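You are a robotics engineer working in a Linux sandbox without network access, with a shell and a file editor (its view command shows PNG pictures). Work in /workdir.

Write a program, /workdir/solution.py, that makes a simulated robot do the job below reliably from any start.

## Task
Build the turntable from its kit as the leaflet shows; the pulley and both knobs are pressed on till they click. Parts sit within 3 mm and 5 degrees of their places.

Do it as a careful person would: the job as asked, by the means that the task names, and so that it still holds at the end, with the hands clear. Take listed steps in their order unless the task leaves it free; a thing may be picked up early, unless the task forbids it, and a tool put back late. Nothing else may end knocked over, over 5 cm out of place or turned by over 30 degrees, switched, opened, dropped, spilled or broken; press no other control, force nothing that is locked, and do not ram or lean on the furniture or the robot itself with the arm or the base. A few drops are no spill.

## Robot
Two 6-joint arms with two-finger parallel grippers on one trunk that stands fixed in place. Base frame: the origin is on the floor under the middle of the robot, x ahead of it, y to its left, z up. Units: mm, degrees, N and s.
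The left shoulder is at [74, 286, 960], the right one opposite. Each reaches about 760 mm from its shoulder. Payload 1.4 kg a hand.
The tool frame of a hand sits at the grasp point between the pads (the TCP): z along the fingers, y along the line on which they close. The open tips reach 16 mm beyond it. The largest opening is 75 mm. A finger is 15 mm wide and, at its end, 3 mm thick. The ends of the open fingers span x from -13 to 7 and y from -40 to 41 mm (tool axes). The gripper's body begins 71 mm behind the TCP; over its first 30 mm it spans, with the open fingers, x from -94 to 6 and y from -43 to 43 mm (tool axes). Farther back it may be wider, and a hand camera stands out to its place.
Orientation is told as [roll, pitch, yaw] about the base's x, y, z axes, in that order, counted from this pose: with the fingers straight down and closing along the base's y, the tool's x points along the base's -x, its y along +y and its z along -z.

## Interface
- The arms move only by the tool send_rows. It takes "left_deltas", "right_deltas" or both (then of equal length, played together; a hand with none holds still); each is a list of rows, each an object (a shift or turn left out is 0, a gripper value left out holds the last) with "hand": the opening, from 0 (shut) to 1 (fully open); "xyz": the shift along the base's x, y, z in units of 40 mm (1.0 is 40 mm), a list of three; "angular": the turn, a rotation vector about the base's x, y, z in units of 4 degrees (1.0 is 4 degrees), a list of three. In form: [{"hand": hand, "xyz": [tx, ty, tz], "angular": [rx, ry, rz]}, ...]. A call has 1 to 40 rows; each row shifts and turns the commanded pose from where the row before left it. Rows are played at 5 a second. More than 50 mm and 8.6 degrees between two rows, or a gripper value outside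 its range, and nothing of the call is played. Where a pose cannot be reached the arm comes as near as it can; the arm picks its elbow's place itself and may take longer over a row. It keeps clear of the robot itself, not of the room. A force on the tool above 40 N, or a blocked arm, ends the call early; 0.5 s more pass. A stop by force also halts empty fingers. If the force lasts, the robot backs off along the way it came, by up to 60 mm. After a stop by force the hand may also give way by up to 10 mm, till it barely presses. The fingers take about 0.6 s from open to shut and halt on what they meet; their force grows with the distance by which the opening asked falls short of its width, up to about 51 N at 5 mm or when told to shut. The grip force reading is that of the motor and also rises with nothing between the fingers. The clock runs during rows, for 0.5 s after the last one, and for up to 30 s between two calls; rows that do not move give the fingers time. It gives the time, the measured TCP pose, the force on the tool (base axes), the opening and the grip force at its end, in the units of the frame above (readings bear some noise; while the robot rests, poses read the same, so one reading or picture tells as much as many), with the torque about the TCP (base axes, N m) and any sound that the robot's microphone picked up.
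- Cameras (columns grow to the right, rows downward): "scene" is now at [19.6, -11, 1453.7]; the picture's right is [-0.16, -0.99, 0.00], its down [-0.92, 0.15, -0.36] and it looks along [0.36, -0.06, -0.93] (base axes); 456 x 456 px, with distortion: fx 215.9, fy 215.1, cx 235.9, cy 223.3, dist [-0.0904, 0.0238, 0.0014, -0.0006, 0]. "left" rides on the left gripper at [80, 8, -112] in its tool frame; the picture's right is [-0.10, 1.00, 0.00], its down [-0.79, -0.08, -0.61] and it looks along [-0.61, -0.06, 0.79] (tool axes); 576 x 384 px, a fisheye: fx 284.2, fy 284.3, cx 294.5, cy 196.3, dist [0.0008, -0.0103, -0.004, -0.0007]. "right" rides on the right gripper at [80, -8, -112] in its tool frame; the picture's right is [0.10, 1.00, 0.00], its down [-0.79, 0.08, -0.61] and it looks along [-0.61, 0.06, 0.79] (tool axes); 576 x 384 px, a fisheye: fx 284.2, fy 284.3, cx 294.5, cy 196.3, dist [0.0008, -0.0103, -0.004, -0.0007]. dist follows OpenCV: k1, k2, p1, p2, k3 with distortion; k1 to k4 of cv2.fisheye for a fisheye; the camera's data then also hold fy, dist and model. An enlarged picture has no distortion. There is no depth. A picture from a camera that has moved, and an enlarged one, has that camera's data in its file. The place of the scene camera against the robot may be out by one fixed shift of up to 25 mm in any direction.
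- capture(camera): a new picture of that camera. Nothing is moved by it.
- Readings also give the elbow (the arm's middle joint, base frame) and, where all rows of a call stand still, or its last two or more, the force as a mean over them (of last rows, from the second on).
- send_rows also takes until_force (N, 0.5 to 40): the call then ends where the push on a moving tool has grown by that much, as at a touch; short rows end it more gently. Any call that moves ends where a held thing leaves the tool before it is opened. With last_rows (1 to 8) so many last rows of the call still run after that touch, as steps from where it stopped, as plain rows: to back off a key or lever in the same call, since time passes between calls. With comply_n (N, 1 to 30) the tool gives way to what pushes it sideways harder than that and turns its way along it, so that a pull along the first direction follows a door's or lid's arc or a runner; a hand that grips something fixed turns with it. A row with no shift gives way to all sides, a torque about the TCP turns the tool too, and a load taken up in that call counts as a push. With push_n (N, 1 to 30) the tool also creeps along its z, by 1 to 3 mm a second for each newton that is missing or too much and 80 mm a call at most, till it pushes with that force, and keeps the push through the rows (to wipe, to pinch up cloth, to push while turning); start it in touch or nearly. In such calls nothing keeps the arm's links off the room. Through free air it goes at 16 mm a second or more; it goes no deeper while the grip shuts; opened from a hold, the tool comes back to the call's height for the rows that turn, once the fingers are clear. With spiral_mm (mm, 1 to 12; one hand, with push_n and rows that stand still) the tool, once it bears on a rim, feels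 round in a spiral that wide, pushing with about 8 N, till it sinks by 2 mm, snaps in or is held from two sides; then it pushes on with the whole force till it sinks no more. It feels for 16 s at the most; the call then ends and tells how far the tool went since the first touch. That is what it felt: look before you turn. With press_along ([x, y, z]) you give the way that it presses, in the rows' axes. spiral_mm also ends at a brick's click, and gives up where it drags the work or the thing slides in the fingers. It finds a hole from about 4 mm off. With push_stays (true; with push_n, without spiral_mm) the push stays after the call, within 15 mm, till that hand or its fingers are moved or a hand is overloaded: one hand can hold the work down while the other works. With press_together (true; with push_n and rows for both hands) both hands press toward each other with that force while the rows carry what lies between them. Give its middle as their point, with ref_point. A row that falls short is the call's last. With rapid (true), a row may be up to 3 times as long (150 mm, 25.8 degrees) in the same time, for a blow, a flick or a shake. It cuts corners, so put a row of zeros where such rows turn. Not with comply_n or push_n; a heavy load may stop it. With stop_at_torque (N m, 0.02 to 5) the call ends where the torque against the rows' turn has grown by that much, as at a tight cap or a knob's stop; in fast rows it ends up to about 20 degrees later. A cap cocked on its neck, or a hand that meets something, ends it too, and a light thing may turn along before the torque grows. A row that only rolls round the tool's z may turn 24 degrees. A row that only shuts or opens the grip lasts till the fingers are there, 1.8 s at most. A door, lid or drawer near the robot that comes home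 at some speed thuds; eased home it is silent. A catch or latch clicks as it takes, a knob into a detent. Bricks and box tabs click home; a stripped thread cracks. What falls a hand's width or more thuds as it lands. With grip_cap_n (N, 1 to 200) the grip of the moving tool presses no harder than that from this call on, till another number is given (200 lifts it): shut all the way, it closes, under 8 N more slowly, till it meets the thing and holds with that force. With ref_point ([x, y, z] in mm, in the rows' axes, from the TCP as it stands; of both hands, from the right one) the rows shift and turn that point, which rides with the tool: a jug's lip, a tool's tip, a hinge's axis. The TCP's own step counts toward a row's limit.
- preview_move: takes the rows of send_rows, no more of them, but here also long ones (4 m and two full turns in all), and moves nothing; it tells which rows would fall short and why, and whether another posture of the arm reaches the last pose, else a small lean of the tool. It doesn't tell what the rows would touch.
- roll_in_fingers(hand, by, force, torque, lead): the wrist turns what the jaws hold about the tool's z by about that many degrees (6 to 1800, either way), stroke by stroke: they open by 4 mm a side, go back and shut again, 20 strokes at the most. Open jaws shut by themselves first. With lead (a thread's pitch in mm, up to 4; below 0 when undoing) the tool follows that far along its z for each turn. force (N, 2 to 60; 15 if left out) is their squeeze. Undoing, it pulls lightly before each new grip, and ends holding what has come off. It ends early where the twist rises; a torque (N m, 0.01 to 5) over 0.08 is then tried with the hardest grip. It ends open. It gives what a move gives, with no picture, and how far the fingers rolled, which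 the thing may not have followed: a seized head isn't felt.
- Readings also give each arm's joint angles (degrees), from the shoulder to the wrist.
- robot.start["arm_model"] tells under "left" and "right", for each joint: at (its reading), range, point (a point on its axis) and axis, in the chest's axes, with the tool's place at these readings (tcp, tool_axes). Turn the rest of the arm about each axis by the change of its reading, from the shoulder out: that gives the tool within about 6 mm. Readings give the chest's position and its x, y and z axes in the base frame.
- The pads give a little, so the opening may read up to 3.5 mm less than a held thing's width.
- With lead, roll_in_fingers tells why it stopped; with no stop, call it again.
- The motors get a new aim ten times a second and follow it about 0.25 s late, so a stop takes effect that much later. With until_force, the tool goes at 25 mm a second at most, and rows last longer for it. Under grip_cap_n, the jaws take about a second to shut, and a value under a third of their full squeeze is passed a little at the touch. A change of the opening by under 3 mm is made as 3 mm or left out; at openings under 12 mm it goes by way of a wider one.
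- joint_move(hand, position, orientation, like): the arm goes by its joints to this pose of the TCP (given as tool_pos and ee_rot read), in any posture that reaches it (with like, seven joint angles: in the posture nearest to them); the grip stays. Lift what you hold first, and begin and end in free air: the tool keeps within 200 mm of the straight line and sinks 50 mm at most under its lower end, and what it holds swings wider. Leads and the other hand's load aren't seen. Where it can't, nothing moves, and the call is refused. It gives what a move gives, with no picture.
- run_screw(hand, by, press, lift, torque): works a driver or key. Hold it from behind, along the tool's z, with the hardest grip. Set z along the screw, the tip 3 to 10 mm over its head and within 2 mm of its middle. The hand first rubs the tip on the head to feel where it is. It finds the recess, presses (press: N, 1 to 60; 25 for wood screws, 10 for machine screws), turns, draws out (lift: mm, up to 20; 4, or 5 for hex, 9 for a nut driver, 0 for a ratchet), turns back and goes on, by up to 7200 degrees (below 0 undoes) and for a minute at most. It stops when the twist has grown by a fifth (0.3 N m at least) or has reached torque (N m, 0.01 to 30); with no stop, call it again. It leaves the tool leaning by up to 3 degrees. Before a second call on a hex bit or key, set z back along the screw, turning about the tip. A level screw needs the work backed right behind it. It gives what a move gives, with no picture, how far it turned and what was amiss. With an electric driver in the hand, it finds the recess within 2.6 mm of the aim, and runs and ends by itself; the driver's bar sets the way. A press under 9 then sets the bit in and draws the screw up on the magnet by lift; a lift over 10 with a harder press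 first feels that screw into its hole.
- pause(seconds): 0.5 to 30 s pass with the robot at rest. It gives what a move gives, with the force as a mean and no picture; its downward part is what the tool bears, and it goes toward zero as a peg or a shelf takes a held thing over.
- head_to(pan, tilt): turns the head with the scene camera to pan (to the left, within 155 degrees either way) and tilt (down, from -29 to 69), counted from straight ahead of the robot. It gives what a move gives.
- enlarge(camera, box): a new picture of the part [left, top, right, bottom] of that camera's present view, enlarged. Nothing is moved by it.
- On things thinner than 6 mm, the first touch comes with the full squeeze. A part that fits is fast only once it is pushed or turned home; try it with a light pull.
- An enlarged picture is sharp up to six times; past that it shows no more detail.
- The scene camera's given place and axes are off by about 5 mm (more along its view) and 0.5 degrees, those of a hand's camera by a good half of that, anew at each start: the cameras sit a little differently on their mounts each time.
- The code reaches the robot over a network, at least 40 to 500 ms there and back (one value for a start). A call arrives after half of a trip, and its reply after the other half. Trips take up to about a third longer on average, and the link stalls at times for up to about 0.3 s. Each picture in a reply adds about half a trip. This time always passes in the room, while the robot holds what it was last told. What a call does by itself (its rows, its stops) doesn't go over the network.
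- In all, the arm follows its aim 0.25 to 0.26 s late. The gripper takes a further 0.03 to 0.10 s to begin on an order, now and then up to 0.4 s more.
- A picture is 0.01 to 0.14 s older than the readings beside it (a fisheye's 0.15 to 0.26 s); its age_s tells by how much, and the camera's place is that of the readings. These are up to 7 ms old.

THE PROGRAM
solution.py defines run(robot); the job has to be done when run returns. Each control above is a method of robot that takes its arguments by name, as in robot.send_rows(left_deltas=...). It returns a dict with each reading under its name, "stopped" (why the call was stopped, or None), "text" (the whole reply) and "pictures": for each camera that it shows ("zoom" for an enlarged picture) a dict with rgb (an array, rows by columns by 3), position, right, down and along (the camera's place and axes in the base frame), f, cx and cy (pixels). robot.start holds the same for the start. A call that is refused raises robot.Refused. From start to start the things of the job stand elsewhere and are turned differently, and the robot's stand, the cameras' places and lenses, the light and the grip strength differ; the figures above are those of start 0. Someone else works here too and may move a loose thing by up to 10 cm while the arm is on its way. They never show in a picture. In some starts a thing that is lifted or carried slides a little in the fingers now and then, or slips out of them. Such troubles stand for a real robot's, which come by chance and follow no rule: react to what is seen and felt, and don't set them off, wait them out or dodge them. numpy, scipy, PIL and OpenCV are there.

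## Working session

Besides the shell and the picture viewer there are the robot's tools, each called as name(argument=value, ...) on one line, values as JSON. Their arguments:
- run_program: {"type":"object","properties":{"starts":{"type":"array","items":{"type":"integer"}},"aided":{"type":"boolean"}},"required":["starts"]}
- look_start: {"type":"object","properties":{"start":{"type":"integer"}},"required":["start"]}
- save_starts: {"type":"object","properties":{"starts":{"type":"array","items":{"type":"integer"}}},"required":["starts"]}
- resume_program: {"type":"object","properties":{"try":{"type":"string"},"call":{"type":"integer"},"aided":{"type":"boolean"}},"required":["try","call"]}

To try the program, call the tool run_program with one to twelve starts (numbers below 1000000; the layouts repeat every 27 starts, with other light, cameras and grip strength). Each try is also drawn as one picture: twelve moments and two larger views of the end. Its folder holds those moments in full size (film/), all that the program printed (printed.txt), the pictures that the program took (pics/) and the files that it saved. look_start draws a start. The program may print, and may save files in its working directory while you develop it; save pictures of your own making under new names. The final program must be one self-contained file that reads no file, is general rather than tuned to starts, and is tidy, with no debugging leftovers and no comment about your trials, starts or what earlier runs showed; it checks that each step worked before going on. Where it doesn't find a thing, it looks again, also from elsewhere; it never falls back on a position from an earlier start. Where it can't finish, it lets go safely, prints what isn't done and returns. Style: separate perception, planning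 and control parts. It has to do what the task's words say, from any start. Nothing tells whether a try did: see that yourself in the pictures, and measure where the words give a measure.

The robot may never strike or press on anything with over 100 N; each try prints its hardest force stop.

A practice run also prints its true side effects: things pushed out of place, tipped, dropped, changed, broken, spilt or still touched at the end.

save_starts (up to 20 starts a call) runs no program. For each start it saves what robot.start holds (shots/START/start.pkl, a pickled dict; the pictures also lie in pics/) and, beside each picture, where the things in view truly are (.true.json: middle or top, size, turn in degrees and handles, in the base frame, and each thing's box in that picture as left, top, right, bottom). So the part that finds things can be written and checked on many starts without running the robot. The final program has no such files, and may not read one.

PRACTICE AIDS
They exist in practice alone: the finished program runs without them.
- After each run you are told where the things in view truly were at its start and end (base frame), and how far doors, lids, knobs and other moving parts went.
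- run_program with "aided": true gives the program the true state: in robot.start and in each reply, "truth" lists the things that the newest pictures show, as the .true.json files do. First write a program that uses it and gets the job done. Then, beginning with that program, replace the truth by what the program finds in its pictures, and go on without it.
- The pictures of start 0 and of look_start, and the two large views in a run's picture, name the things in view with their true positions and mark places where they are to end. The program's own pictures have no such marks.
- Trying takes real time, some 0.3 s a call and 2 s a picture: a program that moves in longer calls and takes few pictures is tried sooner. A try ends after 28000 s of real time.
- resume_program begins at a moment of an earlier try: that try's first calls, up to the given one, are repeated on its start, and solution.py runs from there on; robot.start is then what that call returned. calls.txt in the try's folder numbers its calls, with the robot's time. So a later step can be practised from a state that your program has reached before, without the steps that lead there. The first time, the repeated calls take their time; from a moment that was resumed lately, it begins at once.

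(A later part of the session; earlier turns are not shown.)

```bash
cd /workdir && cat src/k_hand.py
```

```text
# ============================================================================
# Control: what a hand can do
# ============================================================================

OFF_AXIS = 4.0      # a part that is seen this far off the axis of its seat isn't on it


class Hand:
    """An arm with its camera."""

    PARKED = np.array([55.0, 5, 96, 79, 0, 55])

    def __init__(self, robot, side, bench):
        self.robot, self.bench, self.arm = robot, bench, Arm(robot, side)
        self.camera = HandCamera(robot, self.arm, bench)
        self.model = self.arm.model
        self.outward = np.sign(ARM_ROOTS[side][1])
        self.calibrated = False
        self.picked = None      # the hand's pose at its last grip, and the level on which the part then rested

    def travel(self, goal, gap=None):
        """Go to a pose. Where room gets short on the way down, stop and see where the hand truly is."""
        arm = self.arm
        load = apply(arm.held, arm.part.shape.hull) if arm.part else np.zeros((0, 3))
        finder = Pathfinder(self.model, min(arm.gap, gap or FULL_GAP), load, self.bench.obstacles(arm.part))
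        path = finder.across(arm.hand, goal)
        for daring in range(2, 12):
            stop = finder.next_stop(arm.hand, path[-1], goal, daring)
            arm.follow(path + straight(path[-1], stop, 20), gap if stop is goal or not gap else finder.gap)
            if stop is goal:
                break
            path = [stop]
            self.locate()
        if norm((arm.hand - goal)[:3, 3]) > 15:
            raise Setback(f"the {arm.side} hand didn't get where it was to go")

    def locate(self):
        """See where the hand truly is. Where that fails, the arm has to be tied to the board anew."""
        if self.camera.locate() < LOCATED and self.calibrated and self.camera.locate(12000, 6) < LOCATED:
            self.calibrated = False
            raise Setback(f"the {self.arm.side} camera has lost the board")

    def park(self):
        """Take the arm aside, out of the scene camera's view and the other arm's way."""
        goal = self.model.hand_at(self.PARKED * (self.outward, 1, 1, 1, 1, self.outward))
        if norm((self.arm.hand - goal)[:3, 3]) < 20:
            return
        if self.bench.trunk:
            self.travel(goal)
        else:
            self.arm.follow(swing(self.model, self.arm.hand, goal))

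    def withdraw(self):
        """Get the hand clear of whatever it is at."""
        arm = self.arm
        if not arm.part and arm.gap < 10:
            arm.let_go(arm.gap + 14)
        bottom = arm.part.bottom if arm.part else arm.hand[2, 3] - 17
        if bottom < ABOVE_PARTS:
            arm.rise_to(arm.hand[2, 3] + min(ABOVE_PARTS - bottom, 55))

    def calibrate(self):
        """Learn the camera's and the arm's errors from high over the board."""
        for bearing in (-20, 0, -35):
            self.model.forget()
            scores = []
            for doubt, lean, roll, reach in ((4, 14, 0, 430), (1, 22, 50, 440), (0, 18, -50, 400)):
                heading = turn(Z, self.outward * (bearing + roll / 4))
                rotation = heading @ turn(Y, -lean) @ turn(Z, -self.outward * roll) @ FINGERS_DOWN
                self.travel(pose(rotation, (*(self.model.root + reach * heading[:, 0])[:2], 170)), FULL_GAP)
                if doubt:
                    self.camera.calibrate(doubt)
                scores.append(self.camera.locate(12000))
            self.calibrated = min(scores) > 0.33
            if self.calibrated:
                return
        raise Setback(f"the {self.arm.side} camera can't make out the board")

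    def approach(self, part, leg):
        """Go over a part and look at it closely; returns whether it is there."""
        self.travel(vantage(self.model, self.camera.mount, part, leg.grip, self.bench), self._opening(part, leg))
        self.locate()
        return self.camera.inspect(part)

    def pick(self, part, leg):
        arm = self.arm
        self.travel(shifted(part.pose @ leg.grip, HOVER * Z), self._opening(part, leg))
        for step in range(6):
            self.locate()
            if not (self.camera.track(part) or self.camera.is_hidden(part)):
                raise Setback(f"the {part.name} is no longer where it was")
            if step == 5 or norm((part.pose @ leg.grip - arm.hand)[:3, 3]) < 1.1 + 0.15 * step:
                break
            arm.go(part.pose @ leg.grip, 6)
        arm.grip(part, leg.pinched, leg.width)
        self.picked = arm.hand, part.bottom
        arm.go(shifted(arm.hand, LIFT * Z), 8)
        self._check_load()

    def former_place(self):
        """Where the held part can be put back, however it has shifted: the hand goes as it did to pick it."""
        hand, level = self.picked
        part = Thing(self.arm.part.shape, hand @ self.arm.held)
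        return shifted(part.pose, max(level - part.bottom, 0) * Z)

    def carry(self, where):
        self.travel(where @ inverse(self.arm.held))
        self._look_at_load()

    def set_down(self, where):
        """Lower the held part onto the board and let go of it; returns whether it is then seen there."""
        arm, part = self.arm, self.arm.part
        arm.go(shifted(where, 3 * Z) @ inverse(arm.held), 5)
        self._look_at_load()
        for excess in (1.5, 3.5):
            if self._lower(where, where[2, 3] - excess) < where[2, 3] + 0.8:
                break
        self.release(part)
        self.locate()
        part.seen_from = self.camera.wide.eye
        return self.camera.inspect(part)

    def release(self, part):
        arm = self.arm
        arm.ease_off()
        arm.let_go(opening_for(arm.hand, arm.width, self.bench.obstacles(part), 16))
        arm.rise_to(part.top + 26)

    def insert(self, seat, where, beyond):
        """Try to bring the held part into its seat, turned as given; where that fails, it is lifted off again.

        It is aimed that far beyond where the camera sees the seat.
        """
        arm, part = self.arm, self.arm.part
        self.robot.clicked = False
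        home = self.camera.find_seat(seat)
        if home is None:
            raise Setback("the plinth is no longer where it was")
        away = unit((home[:3, 3] - self.camera.wide.eye) * (1, 1, 0))
        home = shifted(home @ inverse(self.bench.place_of(seat)) @ where, beyond * away)
        above = shifted(home, (seat.entry - seat.home + 2.5) * Z)
        if self._line_up(above) and self._engage(seat, home) and self._slide_home(seat, home):
            return True
        arm.ease_off()
        arm.go(shifted(arm.hand, max(seat.entry + 8 - part.bottom, 5) * Z), 5, touching=True)
        return False

    def check_fit(self, part, where, leeway):
        """Whether a part that was let go is seen to sit as given; None if that can't be told."""
        scores = []
        for _ in range(2):
            part.pose = where
            self.locate()
            score, found = self.camera.measure_fitted(part)
            if score > 0.5:
                part.pose, miss = found.pose, (found.pose - where)[:3, 3]
                return norm(miss[:2]) < 5 and miss[2] < leeway and angle_of(part.pose @ inverse(where)) < 4.5
            scores.append(score)
            self.arm.rise_to(self.arm.hand[2, 3] + 35)
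        return None if max(scores) > 0.25 else False

    def _opening(self, part, leg):
        return opening_for(part.pose @ leg.grip, leg.width, self.bench.obstacles(part), 28)

    def _look_at_load(self):
        self.locate()
        return self.camera.measure_held()

    def _check_load(self):
        if not (self._look_at_load() or self._look_at_load()):
            raise Setback(f"the {self.arm.part.name} can't be made out in the fingers")

    def _line_up(self, where):
        """Bring the held part to a pose; returns whether it got near that without shifting in the fingers."""
        arm, held = self.arm, self.arm.held
        for step in range(4):
            arm.go(where @ inverse(arm.held), 5)
            self._check_load()
            miss, turned = norm(self._miss(where)), angle_of(arm.part.pose @ inverse(where))
            if arm.has_slid(held) or (miss < 0.8 + 0.2 * step and turned < 1):
                break
        return miss < 3 and turned < 3 and not arm.has_slid(held)

    def _miss(self, where):
        return (self.arm.part.pose - where)[:3, 3] * (1, 1, 0)

    def _lower(self, where, height, stir=0.0, look=True):
        """Aim the held part at a pose, but with its foot at the height; returns the height that it gets to."""
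        arm = self.arm
        arm.go(shifted(where, (height - where[2, 3]) * Z) @ inverse(arm.held), 3, stir, touching=True)
        if look:
            self._look_at_load()
        return arm.part.pose[2, 3]

    def _engage(self, seat, home):
        """Get the part onto its pin or into its hole. Where it meets the rim, it is slid along that."""
        arm, offset = self.arm, np.zeros(3)
        host_is_firm = seat.host != "tone arm"
        for stir in (0, 0, 0, 1.5, 2, 2.5) if host_is_firm else (0, 0):
            held, aim = arm.held, min(arm.part.pose[2, 3], seat.entry) - 5.5
            height = self._lower(shifted(home, offset), aim, stir)
            if height < seat.entry - (4 if height < aim + 3.2 else 6):
                return norm(self._miss(home)) < OFF_AXIS
            if norm(self._miss(home)) > 6 or norm((arm.held - held)[:3, 3]) > 2:
                break
            offset -= host_is_firm * self._miss(home)
        return False

    def _slide_home(self, seat, home):
        """Lower the part till it stops, and press it on from there; returns whether it is home."""
        part, shy = self.arm.part, home
        if seat.passes:
            shy = shifted(home, 2 * unit((home - self.bench.fitted[seat.passes].pose)[:3, 3] * (1, 1, 0)))
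        heights = np.linspace(part.pose[2, 3], seat.home - 4.5, int((part.pose[2, 3] - seat.home) / 9) + 3)
        for aim in heights[1:]:
            if self._lower(shy, aim, look=False) > aim + 4 or self.robot.clicked:
                break
        for force in (4, 8, 12, 15, None):
            self._look_at_load()
            rest = part.pose[2, 3] - seat.home
            astray = norm(self._miss(home)) > 1.5 * OFF_AXIS or angle_of(part.pose @ inverse(home)) > 4.5
            if self.robot.clicked or astray:
                break
            if rest < (5 if seat.clicks else 0.8 + 0.09 * (force or 20)):
                return not seat.clicks or self._click(home)
            if force:
                self._press(shifted(shy, max(rest - 5, 0) * Z), force, 1.5)
        return self.robot.clicked

    def _press(self, where, force, stir=0.0):
        self.arm.go(self.model.pushing(where @ inverse(self.arm.held), where[:3, 3], force), 5, stir, touching=True)

    def _click(self, home):
        """Press harder and harder till the part clicks."""
        for force in range(6, 40, 4):
            if self.robot.clicked or self.arm.stopped or self.arm.force[2] > 34:
                break
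            self._press(home, force)
        return self.robot.clicked
```

```bash
cd /workdir && cat src/l_job.py src/z_run.py
```

```text
# ============================================================================
# The job
# ============================================================================

MISHAPS = (Setback, ValueError, IndexError, cv2.error)      # a senseless picture can also upset the arithmetic


class Builder:
    """Builds the turntable step by step, as the leaflet shows."""

    TRIES = 14          # for each part, counting stops on the way
    SEARCH_RADIUS = 85

    def __init__(self, robot):
        self.robot, self.bench = Link(robot), Bench()
        self.scene = SceneCamera(self.robot, self.bench)
        self.hands = {side: Hand(self.robot, side, self.bench) for side in ARM_ROOTS}
        self.router = None
        self.failed = []        # the legs that didn't work for the part in hand

    def build(self):
        """Fit the parts in their order, as far as that works, and get the hands clear."""
        for seat in BUILD_ORDER:
            if not self.fit(seat):
                break
            print(f"{seat.label}: fitted")
        for _ in range(3):
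            try:
                self.clear_hands()
                break
            except MISHAPS as setback:
                print(setback)
        left = [seat.label for seat in BUILD_ORDER if seat.label not in self.bench.fitted]
        print("Not done: " + ", ".join(left) if left else "The turntable is built.")

    def fit(self, seat):
        in_doubt, spots = False, self.spots()
        self.bench.refuted, self.failed = [], []
        for _ in range(self.TRIES):
            try:
                if in_doubt or not self.loose(seat):
                    self.take_stock()
                    in_doubt = False
                if not (self.loose(seat) or self.search(seat, spots)):
                    print(f"{seat.label}: can't be found")
                    break
                if self.deliver(seat, *self.take(seat)):
                    return True
            except MISHAPS as setback:
                print(f"{seat.label}: {setback}")
                in_doubt = True
        return False

    def loose(self, seat):
        return [part for part in self.bench.loose if part.name == seat.kind]

    def use(self, side):
        """That hand, with the other one out of its way."""
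        for other in set(self.hands) - {side}:
            self.hands[other].park()
        return self.hands[side]

    def clear_hands(self):
        """Put down what is held, and take both arms aside."""
        for side, hand in self.hands.items():
            if self.bench.trunk:
                hand.withdraw()
            if hand.arm.part:
                where = self.router.next_place(side, hand.arm.held, hand.arm.width, np.inf)[0]
                where = hand.former_place() if where is None else where
                hand.carry(shifted(where, HOVER * Z))
                hand.set_down(where)
            hand.park()

    def take_stock(self):
        """Look over the whole table; where needed, also tie the arms to what is seen."""
        self.clear_hands()
        if not any(self.scene.survey(pan) for pan in (0, 12, -12)):
            raise Setback("the plinth can't be found")
        if not self.bench.trunk:
            self.bench.trunk = Thing(TRUNK, self.scene.base @ pose(None, self.robot.start["chest position"]), "trunk")
        adrift = {side: hand for side, hand in self.hands.items() if not hand.calibrated}
        for hand in adrift.values():
            hand.model.base = self.scene.base
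        for side, hand in adrift.items():
            self.use(side).calibrate()
            self.bench.trunk.pose[:2, 3] += (hand.model.root - apply(self.bench.trunk.pose, ARM_ROOTS[side]))[:2] / 2

    def spots(self):
        """Places to look at, and the merit asked of a find: twice over the table, then with an open mind."""
        for least in (VERY_LIKELY, LIKELY):
            yield from ((spot, least) for spot in spots_to_search(self.bench, self.scene.eye, self.SEARCH_RADIUS))
            self.bench.refuted = []

    def search(self, seat, spots):
        """Look at one spot after the other with the hands' cameras; returns whether a part for the seat turned up."""
        last_seen = [(part.middle * (1, 1, 0), LIKELY) for part in self.bench.lost if part.name == seat.kind]
        for spot, least in chain(last_seen, spots):
            ways = {side: lookout(hand.model, hand.camera.mount, spot, self.bench.obstacles())
                    for side, hand in self.hands.items()}
            side = min(ways, key=lambda name: ways[name][0])
            if np.isfinite(ways[side][0]):
                hand = self.use(side)
                hand.travel(ways[side][1])
                hand.camera.locate(4000)
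                hand.camera.search(spot, self.SEARCH_RADIUS, least)
            if self.loose(seat):
                return True
        return False

    def take(self, seat):
        """Pick up the part that is easiest to bring to the seat; returns the hand that holds it, and its leg."""
        models = {side: hand.model for side, hand in self.hands.items()}
        routers = {part: Router(seat.kind, self.bench.place_of(seat), seat.entry - seat.home + HOVER, models,
                                self.bench.obstacles(part), self.failed) for part in self.loose(seat)}

        def plan(choices, inertia):
            hands = {side: each.arm.hand for side, each in self.hands.items()}
            ways = [(choice, routers[choice].first_leg(choice, hands, inertia)) for choice in choices]
            choice, way = min(ways, key=lambda entry: entry[1].cost)
            if np.isinf(way.cost):
                self.bench.refute(choice)
                raise Setback(f"the {choice.name} can't be gripped where it seems to be")
            choice.pose = way.part
            return choice, way

        part, leg = plan(routers, 0.6)
        self.router = routers[part]
        try:
            for inertia in (1.5, 5, 15):
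                hand = self.use(leg.side)
                if not hand.approach(part, leg):
                    self.bench.refute(part)
                    raise Setback(f"the {part.name} isn't where it was seen")
                leg = plan([part], inertia)[1]
                if hand.arm.side == leg.side and angle_of(leg.part @ leg.grip @ inverse(hand.arm.hand)) < 25:
                    break
            self.use(leg.side).pick(part, leg)
        except Setback:
            if part in self.bench.loose:
                self.failed.append(leg)
            raise
        return self.hands[leg.side], leg

    def deliver(self, seat, hand, leg):
        """Take the held part to its seat or to a stop on the way; returns whether it is fitted."""
        arm, part = hand.arm, hand.arm.part
        for beyond in (0, 1.3, 0, 2.6, -1.5):
            held = arm.held
            where, at_seat = self.router.next_place(arm.side, held, arm.width, leg.flaw)
            where = hand.former_place() if where is None else where
            hand.carry(shifted(where, (HOVER + at_seat * (seat.entry - seat.home)) * Z))
            if arm.has_slid(held):
                continue
            if not at_seat:
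                if not hand.set_down(where):
                    raise Setback(f"the {part.name} isn't where it was set down")
                return False
            try:
                if hand.insert(seat, where, beyond):
                    return self.accept(seat, hand, part, where)
            except Slip as slip:
                print(f"{seat.label}: {slip}")
                return self.accept(seat, hand, part, where)
        self.failed.append(leg)
        raise Setback(f"the {seat.label} doesn't go home")

    def accept(self, seat, hand, part, where):
        """Let go of a part at its seat and look at it; returns whether it is fitted."""
        brought_home = hand.arm.part is part
        hand.release(part)
        sits = hand.check_fit(part, where, 5 if brought_home else 2.5)
        if not (self.robot.clicked if seat.clicks else brought_home if sits is None else sits):
            print(f"{seat.label}: doesn't sit right")
            return False
        part.pose = where
        self.bench.loose.remove(part)
        self.bench.fitted[seat.label] = part
        return True


def run(robot):
    Builder(robot).build()
```

```bash
cd /workdir && cat src/j_control.py
```

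```text
# ============================================================================
# Control: the link to the robot, and one arm
# ============================================================================

ROW_SHIFT, ROW_TURN = 40.0, 4.0
STILL = {"xyz": [0.0] * 3, "angular": [0.0] * 3}


class Setback(Exception):
    """A step didn't work out; it may be tried again after a new look."""


class Slip(Setback):
    """The held part has left the fingers."""


class Link:
    """The robot's controls. It listens for clicks, and makes a setback of a refusal."""

    def __init__(self, robot):
        self.robot, self.start, self.clicked = robot, robot.start, False

    def __getattr__(self, control):
        def call(**arguments):
            try:
                reply = getattr(self.robot, control)(**arguments)
            except self.robot.Refused as refusal:
                raise Setback(f"{control} was refused: {refusal}") from None
            self.clicked |= any(sound in str(reply.get("heard")) for sound in ("snap", "click"))
            return reply
        return call


class Arm:
    """Moves one hand to poses in the world, and keeps track of what it holds."""

    def __init__(self, robot, side):
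        self.robot, self.side = robot, side
        self.model = ArmModel(robot.start["chest position"], side)
        self.part = self.width = None
        self.held = self.gripped = None     # the part's pose in the hand: now, and when it was gripped
        self._note(robot.start)
        self.aim = self.read        # the reading at which the arm would come to rest in free air

    @property
    def posture(self):
        return self.model.kinematics.posture(self.read)

    @property
    def hand(self):
        return self.model.hand_at(self.posture)

    def has_slid(self, held):
        """Whether the part now sits in the fingers otherwise than that."""
        return norm(apply(self.held @ inverse(held), PINCH) - PINCH) > 3 or angle_of(self.held @ inverse(held)) > 4

    def follow(self, path, gap=None, touching=False):
        """Go through hand poses as far as they are within reach; the fingers narrow before, or widen after."""
        rows, last, postures = [], self.aim, self.model.posture_for(np.array(path))[0]
        reached = np.linalg.norm((self.model.hand_at(postures) - path)[:, :3, 3], axis=1) < 5
        for aim in self.model.kinematics.tool(postures)[np.logical_and.accumulate(reached)]:
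            shift, spin = (aim - last)[:3, 3], np.degrees(turn_vector(aim[:3, :3] @ last[:3, :3].T))
            count = int(max(norm(shift) / 48, norm(spin) / 8.4)) + 1
            row = {"xyz": (shift / ROW_SHIFT / count).tolist(), "angular": (spin / ROW_TURN / count).tolist()}
            rows += [row] * count
            last = aim
        if gap is not None and abs(gap - self.gap) > 3:
            rows.insert(0 if gap < self.gap else len(rows), {**STILL, "hand": float(gap / FULL_GAP)})
        if self._play(rows + [STILL]) and not touching:
            self.aim = between(self.aim, self.read, 0.4 if norm((self.aim - self.read)[:3, 3]) < 8 else 0.9)
        if self.stopped and not touching:
            raise Setback(f"the {self.side} hand ran into something")

    def go(self, goal, pace=30.0, stir=0.0, **options):
        """Go straight to a pose, and there once round a level circle with the radius of the stir."""
        start = self.model.hand_at(self.model.kinematics.posture(self.aim))
        circle = [shifted(goal, stir * turn(Z, angle)[:, 0]) for angle in range(0, 361, 45) if stir]
        self.follow(straight(start, goal, pace)[:-1] + circle + [goal], **options)

    def rise_to(self, height):
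        """Go straight up at first, and then as the arm's reach allows."""
        start = self.hand
        clear = shifted(start, 20 * Z)
        if self.model.posture_for(clear)[1] <= 0:
            clear = raised(self.model, start, 20)
        top = raised(self.model, clear, max(height - clear[2, 3], 5))
        self.follow(straight(start, clear, 10) + straight(clear, top, 20))

    def ease_off(self):
        self.go(self.hand, 6, touching=True)

    def grip(self, part, pinched, width):
        """Shut the fingers on a part, which brings its pinched point midway between them."""
        self._play([{**STILL, "hand": 0.0}, STILL, STILL])
        if not width - 4.5 < self.gap < width + 2.5:
            self.let_go(max(self.gap, width) + OPENING)
            raise Setback(f"the fingers didn't close on the {part.name}")
        held = inverse(self.hand) @ part.pose
        self.held = self.gripped = shifted(held, -apply(held, pinched)[1] * Y)
        self.part, self.width = part, width

    def let_go(self, gap):
        self.part = None
        self._play([{**STILL, "hand": float(min(gap / FULL_GAP, 1))}, STILL, STILL])

    def _play(self, rows):
        """Send rows and keep track of the aim; returns whether all of them were played."""
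        for first in range(0, len(rows), 40):
            some, force = rows[first:first + 40], self.force
            reply = self.robot.send_rows(**{f"{self.side}_deltas": some})
            self._note(reply)
            short = re.search(r"out of reach.*?row (\d+)", reply["text"])
            for row in some[:int(short[1])] if short else some:
                motion = np.concatenate([ROW_SHIFT * np.array(row["xyz"]), ROW_TURN * np.array(row["angular"])])
                self.aim = twist(motion, self.aim[:3, 3]) @ self.aim
            way = sum(ROW_SHIFT * norm(row["xyz"]) + 3 * ROW_TURN * norm(row["angular"]) for row in some)
            self.model.travel(way, norm(self.force - force))
            if self.stopped:
                self._note({**self.robot.pause(seconds=1), "stopped": self.stopped})
                self.aim = self.read
            if self.part and self.gap < 2.5:
                name, self.part = self.part.name, None
                raise Slip(f"the {name} slipped out of the fingers")
            if self.stopped or short:
                return False
        return True

    def _note(self, reply):
        turned = Rotation.from_euler("xyz", reply[f"{self.side}_ee_rot"], degrees=True).as_matrix()
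        self.read = pose(turned @ FINGERS_DOWN, reply[f"{self.side}_tool_pos"])
        self.gap = float(reply[f"{self.side}_finger_gap"])
        self.force = np.array(reply[f"{self.side}_wrist_force"], float)
        self.stopped = reply.get("stopped")
        if self.part:
            self.part.pose = self.hand @ self.held
```

```bash
cd /workdir && cat src/h_eyes.py
```

```text
# ============================================================================
# Perception: the robot's cameras, and what is known of the bench
# ============================================================================

MADE_OUT = 0.4      # the least share of a part's edges that a close-up has to bear out
LOCATED = 0.27      # the same for the edges by which a hand finds its place
PITCH_BLACK = 3.4   # a tone
GRAZING = 0.4       # a ray that falls by less than this share tells little by where it meets a level top


class Bench:
    """What is known of the things on the table."""

    def __init__(self):
        self.plinth = self.leaflet = self.trunk = None
        self.loose, self.refuted, self.lost = [], [], []
        self.fitted = {}

    def things(self, but=None):
        return [t for t in (*FIXTURES, self.leaflet, self.plinth, *self.fitted.values(), *self.loose) if t is not but]

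    def obstacles(self, but=None):
        return [TABLE, BEYOND, self.trunk] + self.things(but)[1:]

    def host(self, seat):
        return self.plinth if seat.host == "plinth" else self.fitted[seat.host]

    def place_of(self, seat, host=None):
        point = apply((host or self.host(seat)).pose, (*seat.at, 0))
        return pose(self.plinth.pose[:3, :3], (*point[:2], seat.home))

    def missing(self):
        """The kinds of the parts that are still to be fitted and whose places aren't known."""
        kinds = [seat.kind for seat in BUILD_ORDER if seat.label not in self.fitted]
        for part in self.loose:
            kinds.remove(part.name)
        return kinds

    def hidden_share(self, part, eye):
        """How much of a part lies behind other things."""
        points = apply(part.pose, part.shape.hull)
        return np.any([thing.hides(eye, points, -0.3) for thing in self.things(part)[1:]], 0).mean()

    def refute(self, part):
        """Give up a guess, unless a close look has borne it out before."""
        if not part.confirmed:
            self.loose.remove(part)
            self.refuted.append(part)

    def move_plinth(self, plinth):
        for part in self.fitted.values():
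            part.pose = plinth.pose @ inverse(self.plinth.pose) @ part.pose
        self.plinth = plinth


class SceneCamera:
    """Takes stock of the whole table."""

    TILE = 0.36     # the side of an enlarged picture, as a share of the focal length

    def __init__(self, robot, bench):
        self.robot, self.bench = robot, bench
        self.base = None        # the robot's base frame in the world

    def picture(self, pan):
        """A sharp view of the table with its pose in the world, or None where the board isn't found."""
        self.robot.head_to(pan=pan, tilt=69)
        wide = View(self.robot.capture(camera="scene")["pictures"]["scene"])
        find_board(wide)
        view = stitch([View(self.robot.enlarge(camera="scene", box=box)["pictures"]["zoom"])
                       for box in self._boxes(wide)])
        view.pose = wide.pose
        for _ in range(4):
            if locate_camera([view], FIXTURES, spread(4, 0.5, 10), np.zeros(3), step=10, tries=6000).score > 0.55:
                break
        fit = locate_camera([view], FIXTURES, spread(2, 0.3), np.zeros(3), step=6)
        return view if fit.score > 0.3 else None

    def _boxes(self, wide):
        corners = [(x, y, z) for x in TABLE_AREA[:, 0] for y in 1.04 * TABLE_AREA[:, 1] for z in (TABLE_Z, 40)]
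        local = apply(inverse(wide.pose), corners)
        flat = local[:, :2] / local[:, 2:]
        low, high, half = flat.min(0), flat.max(0), self.TILE / 2
        counts = np.ceil((high - low) / (0.96 * self.TILE)).astype(int)
        for y, x in product(*(np.linspace(low[k] + half, high[k] - half, counts[k]) for k in (1, 0))):
            sides = wide.pixels_of(np.array([(x - half, y, 1), (x, y - half, 1), (x + half, y, 1), (x, y + half, 1)]))
            yield np.clip(sides[range(4), [0, 1, 0, 1]], 0, (wide.width, wide.height) * 2).tolist()

    def survey(self, pan=0):
        """Find the plinth and the loose parts anew; returns whether the plinth was found."""
        bench, view = self.bench, self.picture(pan)
        search = view and Search(view)
        plinth = search and search.plinth(bench.plinth, bench.fitted.values())
        if not plinth:
            return False
        seen = view.pose @ inverse(view.told)
        upright = turn(Z, yaw_of(seen))
        self.base = pose(upright, -upright @ (*inverse(seen)[:2, 3], BOARD_HEIGHT))
        self.eye = view.eye
        self.view = view  # DEV
        bench.move_plinth(plinth)
        bench.leaflet = find_leaflet(view)
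        before, bench.loose = bench.loose, []
        in_holder = Thing(SHAPES["rest"], pose(turn(Z, 90), (*REST_HOLDER, 0)), "rest")
        bench.loose = search.parts(bench.missing(), bench.things(), before + [in_holder], bench.refuted)
        bench.lost = [part for part in before if all(norm(part.middle - found.middle) > 15 for found in bench.loose)]
        return True


class HandCamera:
    """Finds where a hand truly is, and measures parts from close by."""

    def __init__(self, robot, arm, bench):
        self.robot, self.arm, self.bench = robot, arm, bench
        self.mount = inverse(arm.read) @ View(robot.start["pictures"][arm.side]).told
        self.wide = None

    def calibrate(self, doubt):
        """Find how the camera sits on the hand, by the open fingers."""
        self._capture()
        views = [self.wide, self.close_up(apply(self.arm.hand, (0, 0, -5)), 55)]
        for view in views:
            view.pose, view.covered = self.mount, None
        fingers = Thing(finger_edges(self.arm.gap), np.eye(4), "fingers")
        if locate_camera(views, [fingers], spread(doubt, 0.2), np.array([5, 0, 14]), step=1.5, tries=4000).score > 0.5:
            self.mount = self.wide.pose

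    def locate(self, tries=1500, boldness=3.5):
        """Correct the arm's model by the board and the plinth; returns how well they fit the picture."""
        arm, bench = self.arm, self.bench
        landmarks = [*FIXTURES, bench.plinth, *(part for part in bench.fitted.values() if part.name != "tone arm")]
        self._capture()
        others = [thing for thing in bench.things() if thing not in landmarks]
        doubt, pivot = arm.model.doubt(arm.posture), arm.hand[:3, 3]
        fit = Fit([self.wide], landmarks, 1.3 * doubt, others, pivot, tries=tries, step=4)
        bold = Fit([self.wide], landmarks, boldness * doubt, others, pivot, tries=12000, step=4)
        if bold.score > fit.score + 0.03:
            fit = bold
        self.before = arm.hand  # DEV
        if fit.score >= LOCATED:
            variance = 2 * fit.error + np.diag([0.1, 0.1, 0.1, 0.02, 0.02, 0.02]) ** 2
            arm.model.learn(arm.posture, inverse(fit.motion) @ arm.hand, variance)
        self._place(self.wide)
        return fit.score

    def close_up(self, point, radius):
        """An enlarged view of what lies within the radius of a point."""
        wide = self.wide
        half = np.clip(wide.focal[0] * np.arctan(radius / norm(point - wide.eye)), 48, 150)
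        middle = np.clip(wide.project(point), half, (wide.width - half, wide.height - half))
        box = np.concatenate([middle - half, middle + half]).tolist()
        return self._place(View(self.robot.enlarge(camera=self.arm.side, box=box)["pictures"]["zoom"]))

    def search(self, spot, radius, least):
        """Look for the missing parts round a spot, and take in guesses from that merit on."""
        bench, area = self.bench, spot[:2] + np.array([[-radius], [radius]])
        search = Search(self.close_up(spot, radius + 15), area)
        bench.loose += search.parts(bench.missing(), bench.things(), (), bench.refuted, least)

    def inspect(self, part):
        """Make sure of a loose part whose pose is roughly known, and correct it; returns whether it is there."""
        views, others = self._views_of(part, 22), self.bench.things(part)
        guesses = [righted(part)] if part.pose[2, 2] > 0.99 else [righted(part), part]
        depth = np.concatenate([6 * unit(part.middle - part.seen_from), np.zeros(3)])
        fits = [refit(views, guess, np.column_stack([pose_doubt(guess, 2, 100 / part.shape.radius), depth]), others,
                      tries=3000) for guess in guesses]
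        score, found = best_of(fits)
        if len(views) == 1 and (score < 0.6 or found.pose[2, 2] < 0.99):
            guess = Search(views[0]).weigh_all_ways(found if score > 0.3 else part, others)[1]
            fits += [refit(views, guess, pose_doubt(guess, shift, 40 / part.shape.radius), others, tries=3000)
                     for shift in (1, 3)]
        score, found = best_of((score - 0.1 * leans_on_nothing(found), found) for score, found in fits)
        if score < 0.35:
            return False
        part.pose = found.pose
        part.confirmed = self.track(part, views) and not mistaken(views[-1], part, others)
        return part.confirmed

    def track(self, part, views=None):
        """Follow up a loose part whose pose is nearly known; returns whether it is there."""
        views, others = views or self._views_of(part, 12), self.bench.things(part)
        score, found = refit(views, part, pose_doubt(part, 1, 30 / part.shape.radius), others)
        ray = unit(found.middle - self.wide.eye)
        at_rest = settled(found, ray)
        if at_rest:
            doubt = pose_doubt(at_rest, 0.6, 0.5)
            if ray[2] < -GRAZING:
                doubt[2] = 0
            if at_rest.pose[2, 2] > 0.999:
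                doubt[3:5] = 0
            rest_score, at_rest = refit(views, at_rest, doubt, others)
            credit = 0.08 + 0.03 * max(0, at_rest.bottom - found.bottom - 2) + 0.1 * self.is_hidden(part)
            if rest_score + credit > score:
                score, found = rest_score, at_rest
        if score > MADE_OUT:
            part.pose = found.pose
        return score > MADE_OUT

    def is_hidden(self, part):
        return self.bench.hidden_share(part, self.wide.eye) > 0.65

    def measure_held(self):
        """Find how the held part sits in the fingers; returns whether it was made out."""
        arm, part = self.arm, self.arm.part
        views = self._views_of(part, 8)
        score, found = self._fit_held(views, np.zeros(3), 1)
        swivels = [angle * arm.hand[:3, 1] for angle in (0, 15, -15, 30, -30)]
        if part.name == "tone arm":
            swivels[1:1] = [angle * part.pose[:3, 2] for angle in (16, -16)]
        for swivel in swivels:
            slid = self._fit_held(views, swivel, 5)
            if slid[0] > score + 0.04:
                score, found = slid
            if score > 0.55:
                break
        self.score = score  # DEV
        if score > MADE_OUT:
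            part.pose, arm.held = found.pose, inverse(arm.hand) @ found.pose
        return score > MADE_OUT

    def _fit_held(self, views, swivel, looseness):
        """Depth is hard to see, so a slide along the line of sight counts only as far as one across it shows."""
        arm, part = self.arm, self.arm.part
        pivot, closing, others = apply(arm.hand, PINCH), arm.hand[:3, 1], self.bench.things(part)
        doubt = np.kron(np.eye(2), arm.hand[:3, :3]) * (0.6, 0.4, 0.6, 0.6, 1.2, 0.6)

        def slide_of(thing):
            return apply(thing.pose @ inverse(arm.gripped), PINCH) - pivot

        guess = part.moved(twist(np.concatenate([-(slide_of(part) @ closing) * closing, swivel]), pivot))
        spin = np.concatenate([np.zeros(3), 1.4 * (looseness - 1) * (part.name == "tone arm") * part.pose[:3, 2]])
        squaring = np.concatenate([np.zeros(3), np.degrees(arm.gripped[1, 2]) * np.cross(closing, part.pose[:3, 2])])
        loose = np.column_stack([doubt * ((looseness, 1) * 3), spin, squaring])
        score, found = refit(views, guess, loose, others, pivot=pivot, tries=800 * looseness)
        slide, ray = slide_of(found), unit(pivot - self.wide.eye)
        limit = 0.5 + 1.6 * norm(np.cross(slide, ray))
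        excess = (slide @ ray - np.clip(slide @ ray, -limit, limit)) * ray
        if excess.any():
            fit = refit(views, found.moved(pose(None, -excess)), across(doubt, ray), others, pivot=pivot, tries=500)
            if fit[0] > score - 0.15:
                return fit
        return score, found

    def find_seat(self, seat):
        """The pose that a part has in its seat, by the pin or hole as it now stands; None if that isn't there."""
        host = self.bench.host(seat)
        point = self.bench.place_of(seat)[:3, 3] + (seat.entry - seat.home - 4) * Z
        views = [self.close_up(point, 28)]
        score, found = refit(views, host, spread(0.7, 0, 0.4), self.bench.things(host), pivot=point)
        if score > MADE_OUT:
            return self.bench.place_of(seat, found)
        plinth = self.bench.plinth
        support = Outline(self.wide, [plinth], self.bench.things(plinth), 4).support()
        return self.bench.place_of(seat) if support.sum() >= 0.25 * len(support) else None

    def measure_fitted(self, part):
        """How well a part that has been let go in its seat is made out, and the part as it is seen."""
        doubt = spread(1.2, 30 / part.shape.radius, 2.5, 0.7 * (part.name in SYMMETRY))
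        return refit(self._views_of(part, 8), part, doubt, self.bench.things(part), tries=4000)

    def _views_of(self, part, margin):
        if part.shape.radius > 60:
            return [self.wide, self.close_up(apply(part.pose, 8 * Z), 35 + margin)]
        return [self.close_up(part.middle, part.shape.radius + margin)]

    def _capture(self):
        self.wide = self._place(View(self.robot.capture(camera=self.arm.side)["pictures"][self.arm.side]))

    def _place(self, view):
        arm, gap = self.arm, self.arm.gap
        if arm.part:
            arm.part.pose = arm.hand @ arm.held
        view.pose = arm.hand @ self.mount
        view.covered = lambda seen, points: fingers_hide(gap, self.mount[:3, 3],
                                                         apply(self.mount @ inverse(seen.pose), points))
        return view


def refit(views, thing, doubt, others, **options):
    """How well a thing fits the views at its best pose nearby, and the thing there.

    Edges that would run through pitch-black parts of a picture count less against it.
    """
    others = [other for other in others if other.shape is not BOARD or thing.bottom < -4]
    fit = Fit(views, [thing], doubt, others, slack=1.5, **options)
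    if not fit.score:
        return 0.0, thing
    lit = np.concatenate([sample(o.view.tone, o.pixels).max(1) > PITCH_BLACK for o in fit.outlines if len(o.pixels)])
    return fit.support.sum() / max(np.maximum(fit.support, 0.35 + 0.65 * lit).sum(), 30), thing.moved(fit.motion)


def mistaken(view, part, others):
    """Whether a part of another kind suits the view clearly better, by its edges and colours."""
    search, merits = Search(view), {}
    for kind in LOOK_ALIKE if part.name in LOOK_ALIKE else ():
        guess = Thing(SHAPES[kind], part.pose, kind)
        merits[kind] = search.weigh(guess.moved(pose(None, part.middle - guess.middle)), others, ())[0]
    mistaken.scores = merits  # DEV
    return any(merit > max(merits[part.name] + 0.1, 0.45) for merit in merits.values())


def settled(thing, ray):
    """The thing at rest on the table, the board or the plinth if it nearly is so, else None.

    It is moved there along the ray by which it is seen, unless that only grazes the top.
    """
    if angle_between(thing.pose[:3, 2], Z) < 8:
        thing = righted(thing)
    points = apply(thing.pose, thing.shape.skin)
    foot = points[points[:, 2] < thing.bottom + 0.5].mean(0)
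    levels = (0, DECK_Z) if (np.abs(foot[:2]) < BOARD_HALF).all() else (TABLE_Z, DECK_Z)
    rise = min((level - thing.bottom for level in levels), key=abs)
    if not -6 < rise < 12:
        return None
    return thing.moved(pose(None, rise * ray / ray[2])) if ray[2] < -GRAZING else thing
```

```bash
cd /workdir && cat tools/show.py | head -50; cat exp/dev.py | head -80; sed -n 305,330p runs/021_start64/calls.txt | cut -c1-200
```

```text
import sys; sys.path.insert(0,'/workdir/tools')
from lib import *
ims=[]; S=int(sys.argv[1])
for a in sys.argv[2:]:
    if '_' in a: r=Run(a); continue
    im=r.im(int(a[1:])) if a[0]=='c' else r.draw(int(a[1:]),0) if a[0]=='w' else r.draw(int(a))
    if a[0]=='c': cv2.putText(im,a,(4,22),0,.8,(255,255,0),2)
    k=S/max(im.shape[:2]); im=cv2.resize(im,None,fx=k,fy=k,interpolation=cv2.INTER_AREA); o=np.zeros((S,S,3),np.uint8); o[:im.shape[0],:im.shape[1]]=im[:S,:S]; ims.append(o)
save('a',mont(ims,min(len(ims),1700//S)))


# ---- development wrapper ----
import pickle, time, traceback, sys
np.set_printoptions(precision=1, suppress=True, linewidth=200)
class Log:
    def __init__(self, robot):
        self.r=robot; self.start=robot.start; self.Refused=robot.Refused; self.log=[('start',{},self.strip(robot.start))]; self.last=robot.start
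    def strip(self, r):
        r=dict(r); r['pictures']={c:{k:v for k,v in p.items() if k!='rgb'} for c,p in r.get('pictures',{}).items()}; return r
    def __getattr__(self, n):
        def f(**k):
            r=getattr(self.r,n)(**k); self.log.append((n,k,self.strip(r)))
            for c,p in r.get('pictures',{}).items(): p['id']=(len(self.log)-1,c)
            if 'left_tool_pos' in r: self.last=r
            extra={a:b for a,b in r.items() if a not in self.start and 'mean' not in a and 'allow a turn' not in a and a not in('truth','stops so far') and 'stopped in' not in a}
            if r['stopped'] or 'heard' in r or (extra and n=='send_rows'): say('!!',(r['stopped'] or '')[:75],*extra.values())
            return r
        return f
LOG=None; FITS=[]; STACK=[]; MARK=[0]
def say(*a): print('%4d %4.0f'%(len(LOG.log)-1,LOG.last['clock']),*a,flush=True)
def wrap_method(cls,name,after=None):
    inner=getattr(cls,name)
    def f(self,*a,**k):
        STACK.append(name); n=len(FITS); t=time.process_time()
        try: r=inner(self,*a,**k)
        finally: STACK.pop()
        if after: after(self,r,FITS[n:],time.process_time()-t,*a)
        return r
    setattr(cls,name,f)
_vi=View.__init__
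def _view(self,p): _vi(self,p); self.id=p.get('id')
View.__init__=_view
_fi=Fit.__init__
def _fit(self,views,things,doubt,others=(),pivot=None,**k):
    _fi(self,views,things,doubt,others,pivot,**k)
    if 'survey' not in STACK and 'search' not in STACK and 'mistaken' not in STACK and CAM:
        c=CAM[0]
        FITS.append(dict(n=len(FITS),what=STACK[-1] if STACK else '',stack=list(STACK),views=[(v.id,v.pose) for v in views],things=[(t.name,t.pose) for t in things],others=[(t.name,t.pose) for t in others],doubt=doubt,pivot=pivot,k=k,motion=self.motion,score=self.score,count=self.count,error=self.error,gap=c.arm.gap,mount=c.mount,side=c.arm.side,hand=c.arm.hand))
Fit.__init__=_fit
CAM=[]
wrap_method(HandCamera,'_place',lambda s,*a: CAM.__setitem__(slice(None),[s]))
def sc(F): return '#%d '%F[0]['n']+','.join('%.2f'%f['score'] for f in F)+'/%d'%F[-1]['count'] if F else ''
def tl(p): return '%s t%.1f'%(p[:3,3],angle_between(p[:3,2],Z))
def hd(h): return '%s ax%s'%(h[:3,3],np.degrees([np.arctan2(h[0,2],-h[2,2]),np.arcsin(h[1,2])]))
wrap_method(SceneCamera,'survey',lambda s,r,F,t,*a: say('survey',r,'%.0fs'%t,tl(s.bench.plinth.pose),'%.1f'%yaw_of(s.bench.plinth.pose),'; '.join('%s %s t%.0f %.2f'%(p.name,p.middle.round().astype(int),angle_between(p.pose[:3,2],Z),getattr(p,'merit',0)) for p in s.bench.loose),'MISSING',s.bench.missing()) if r else say('survey failed'))
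wrap_method(HandCamera,'calibrate',lambda s,r,F,t,*a: say('  mount',sc(F),s.mount[:3,3]))
wrap_method(HandCamera,'locate',lambda s,r,F,t,*a: say('    loc',sc(F),s.arm.hand[:3,3],'d',(s.arm.hand-s.before)[:3,3],'%.1f'%angle_of(s.arm.hand@inverse(s.before)),'F',s.arm.force,'gap',s.arm.gap))
wrap_method(HandCamera,'inspect',lambda s,r,F,t,p,*a: say('  inspect',r,sc(F),p.name,tl(p.pose)))
wrap_method(HandCamera,'track',lambda s,r,F,t,p,*a: say('    track',r,sc(F),tl(p.pose),'free',tl(F[0]['motion']@F[0]['things'][0][1])))
wrap_method(HandCamera,'measure_held',lambda s,r,F,t,*a: say('    held',sc(F),hd(s.arm.held),'at',tl(s.arm.part.pose)))
wrap_method(HandCamera,'find_seat',lambda s,r,F,t,seat: r is not None and say('  seat',sc(F),r[:3,3],(r-s.bench.place_of(seat))[:2,3]))
wrap_method(HandCamera,'measure_fitted')
wrap_method(Router,'first_leg',lambda s,r,F,t,w,*a: say('  leg',s.kind,r.side,hd(inverse(r.grip)),'lean %.0f'%angle_between((r.part@r.grip)[:3,2],-Z),'cost %.1f'%r.cost,'b',s.breadth,'%.1fs'%t))
wrap_method(Router,'next_place',lambda s,r,F,t,side,held,*a: say('  next',r[0] is not None and tl(r[0])+' lean %.0f'%angle_between((r[0]@inverse(held))[:3,2],-Z),r[1],'%.1fs'%t))
def _lack(s,r,F,t,*a):
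    if s.lack>1:
        c=s.info[2]; o=min(s.obstacles,key=lambda o:o.distance(c[None])[0]); say('  travel','lack' if o is BEYOND or s.lack<6 else 'LACK','%.1f'%s.lack,o.name,*s.info)
wrap_method(Pathfinder,'across',_lack); wrap_method(Hand,'travel')
wrap_method(Hand,'_line_up',lambda s,r,F,t,w: say('  lined',(s.arm.part.pose-w)[:3,3],np.degrees(turn_vector((s.arm.part.pose@inverse(w))[:3,:3])),len([f for f in F if f['what']=='locate'])))
wrap_method(Hand,'_lower',lambda s,r,F,t,w,h,*a: say('  lower to %.1f at'%(h-w[2,3]),(s.arm.part.pose-w)[:3,3],np.degrees(turn_vector((s.arm.part.pose@inverse(w))[:3,:3])),'F',s.arm.force,'CLICK' if s.robot.clicked else ''))
wrap_method(Hand,'_press',lambda s,r,F,t,w,f,*a: say('  press',f,'F',s.arm.force,'over',(s.arm.read-s.arm.aim)[:3,3],'at',(s.arm.part.pose-w)[:3,3],'CLICK' if s.robot.clicked else ''))
wrap_method(Hand,'check_fit',lambda s,r,F,t,p,w,*a: say('  check',p.name,r,sc([f for f in F if f['what']!='locate']),(p.pose-w)[:3,3],'%.1f'%angle_of(p.pose@inverse(w))))
wrap_method(HandCamera,'search',lambda s,r,F,t,spot,*a: say('  SEARCH',spot,'%.0fs'%t,'; '.join('%s %s t%.0f %.2f'%(p.name,p.middle.round().astype(int),angle_between(p.pose[:3,2],Z),p.merit) for p in s.bench.loose if norm(p.seen_from-s.wide.eye)<1),'MISSING',s.bench.missing()))
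_mi=mistaken
def mistaken(v,p,o):
    STACK.append('mistaken'); r=_mi(v,p,o); STACK.pop(); S=mistaken.scores
    if S: say('  kinds','MISTAKEN' if r else '',p.name,'%.2f'%S[p.name],'%s %.2f'%max([i for i in S.items() if i[0]!=p.name],key=lambda i:i[1]))
    return r
wrap_method(Hand,'insert',lambda s,r,F,t,seat,*a: r or say('  RETRY',seat.label))
wrap_method(Arm,'grip',lambda s,r,F,t,*a: say('  grip',s.gap,LOG.last[s.side+'_gripper_force'],hd(s.held)))
for _n in ('pick','set_down','approach'): wrap_method(Hand,_n)
_se=Setback.__init__
def _setback(s,*a): Exception.__init__(s,*a); say('SETBACK',*a)
Setback.__init__=_setback
MISHAPS=(Setback,)
_run=run
def run(robot):
    global LOG
    LOG=Log(robot); t=time.process_time()
305 441.0 s enlarge
306 442.9 s send_rows
307 443.2 s capture
308 443.9 s enlarge
309 445.6 s send_rows
310 447.1 s send_rows
311 447.4 s capture
312 448.1 s enlarge
313 450.1 s send_rows
314 451.6 s send_rows
315 453.2 s send_rows
316 454.7 s send_rows
317 456.2 s send_rows
318 457.7 s send_rows
319 459.2 s send_rows
320 460.8 s send_rows
321 462.3 s send_rows
322 466.4 s send_rows
323 469.3 s send_rows
324 470.9 s send_rows
325 471.1 s capture
326 471.7 s enlarge
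327 472.3 s enlarge
328 474.1 s send_rows
329 474.4 s capture
330 475.0 s enlarge
```

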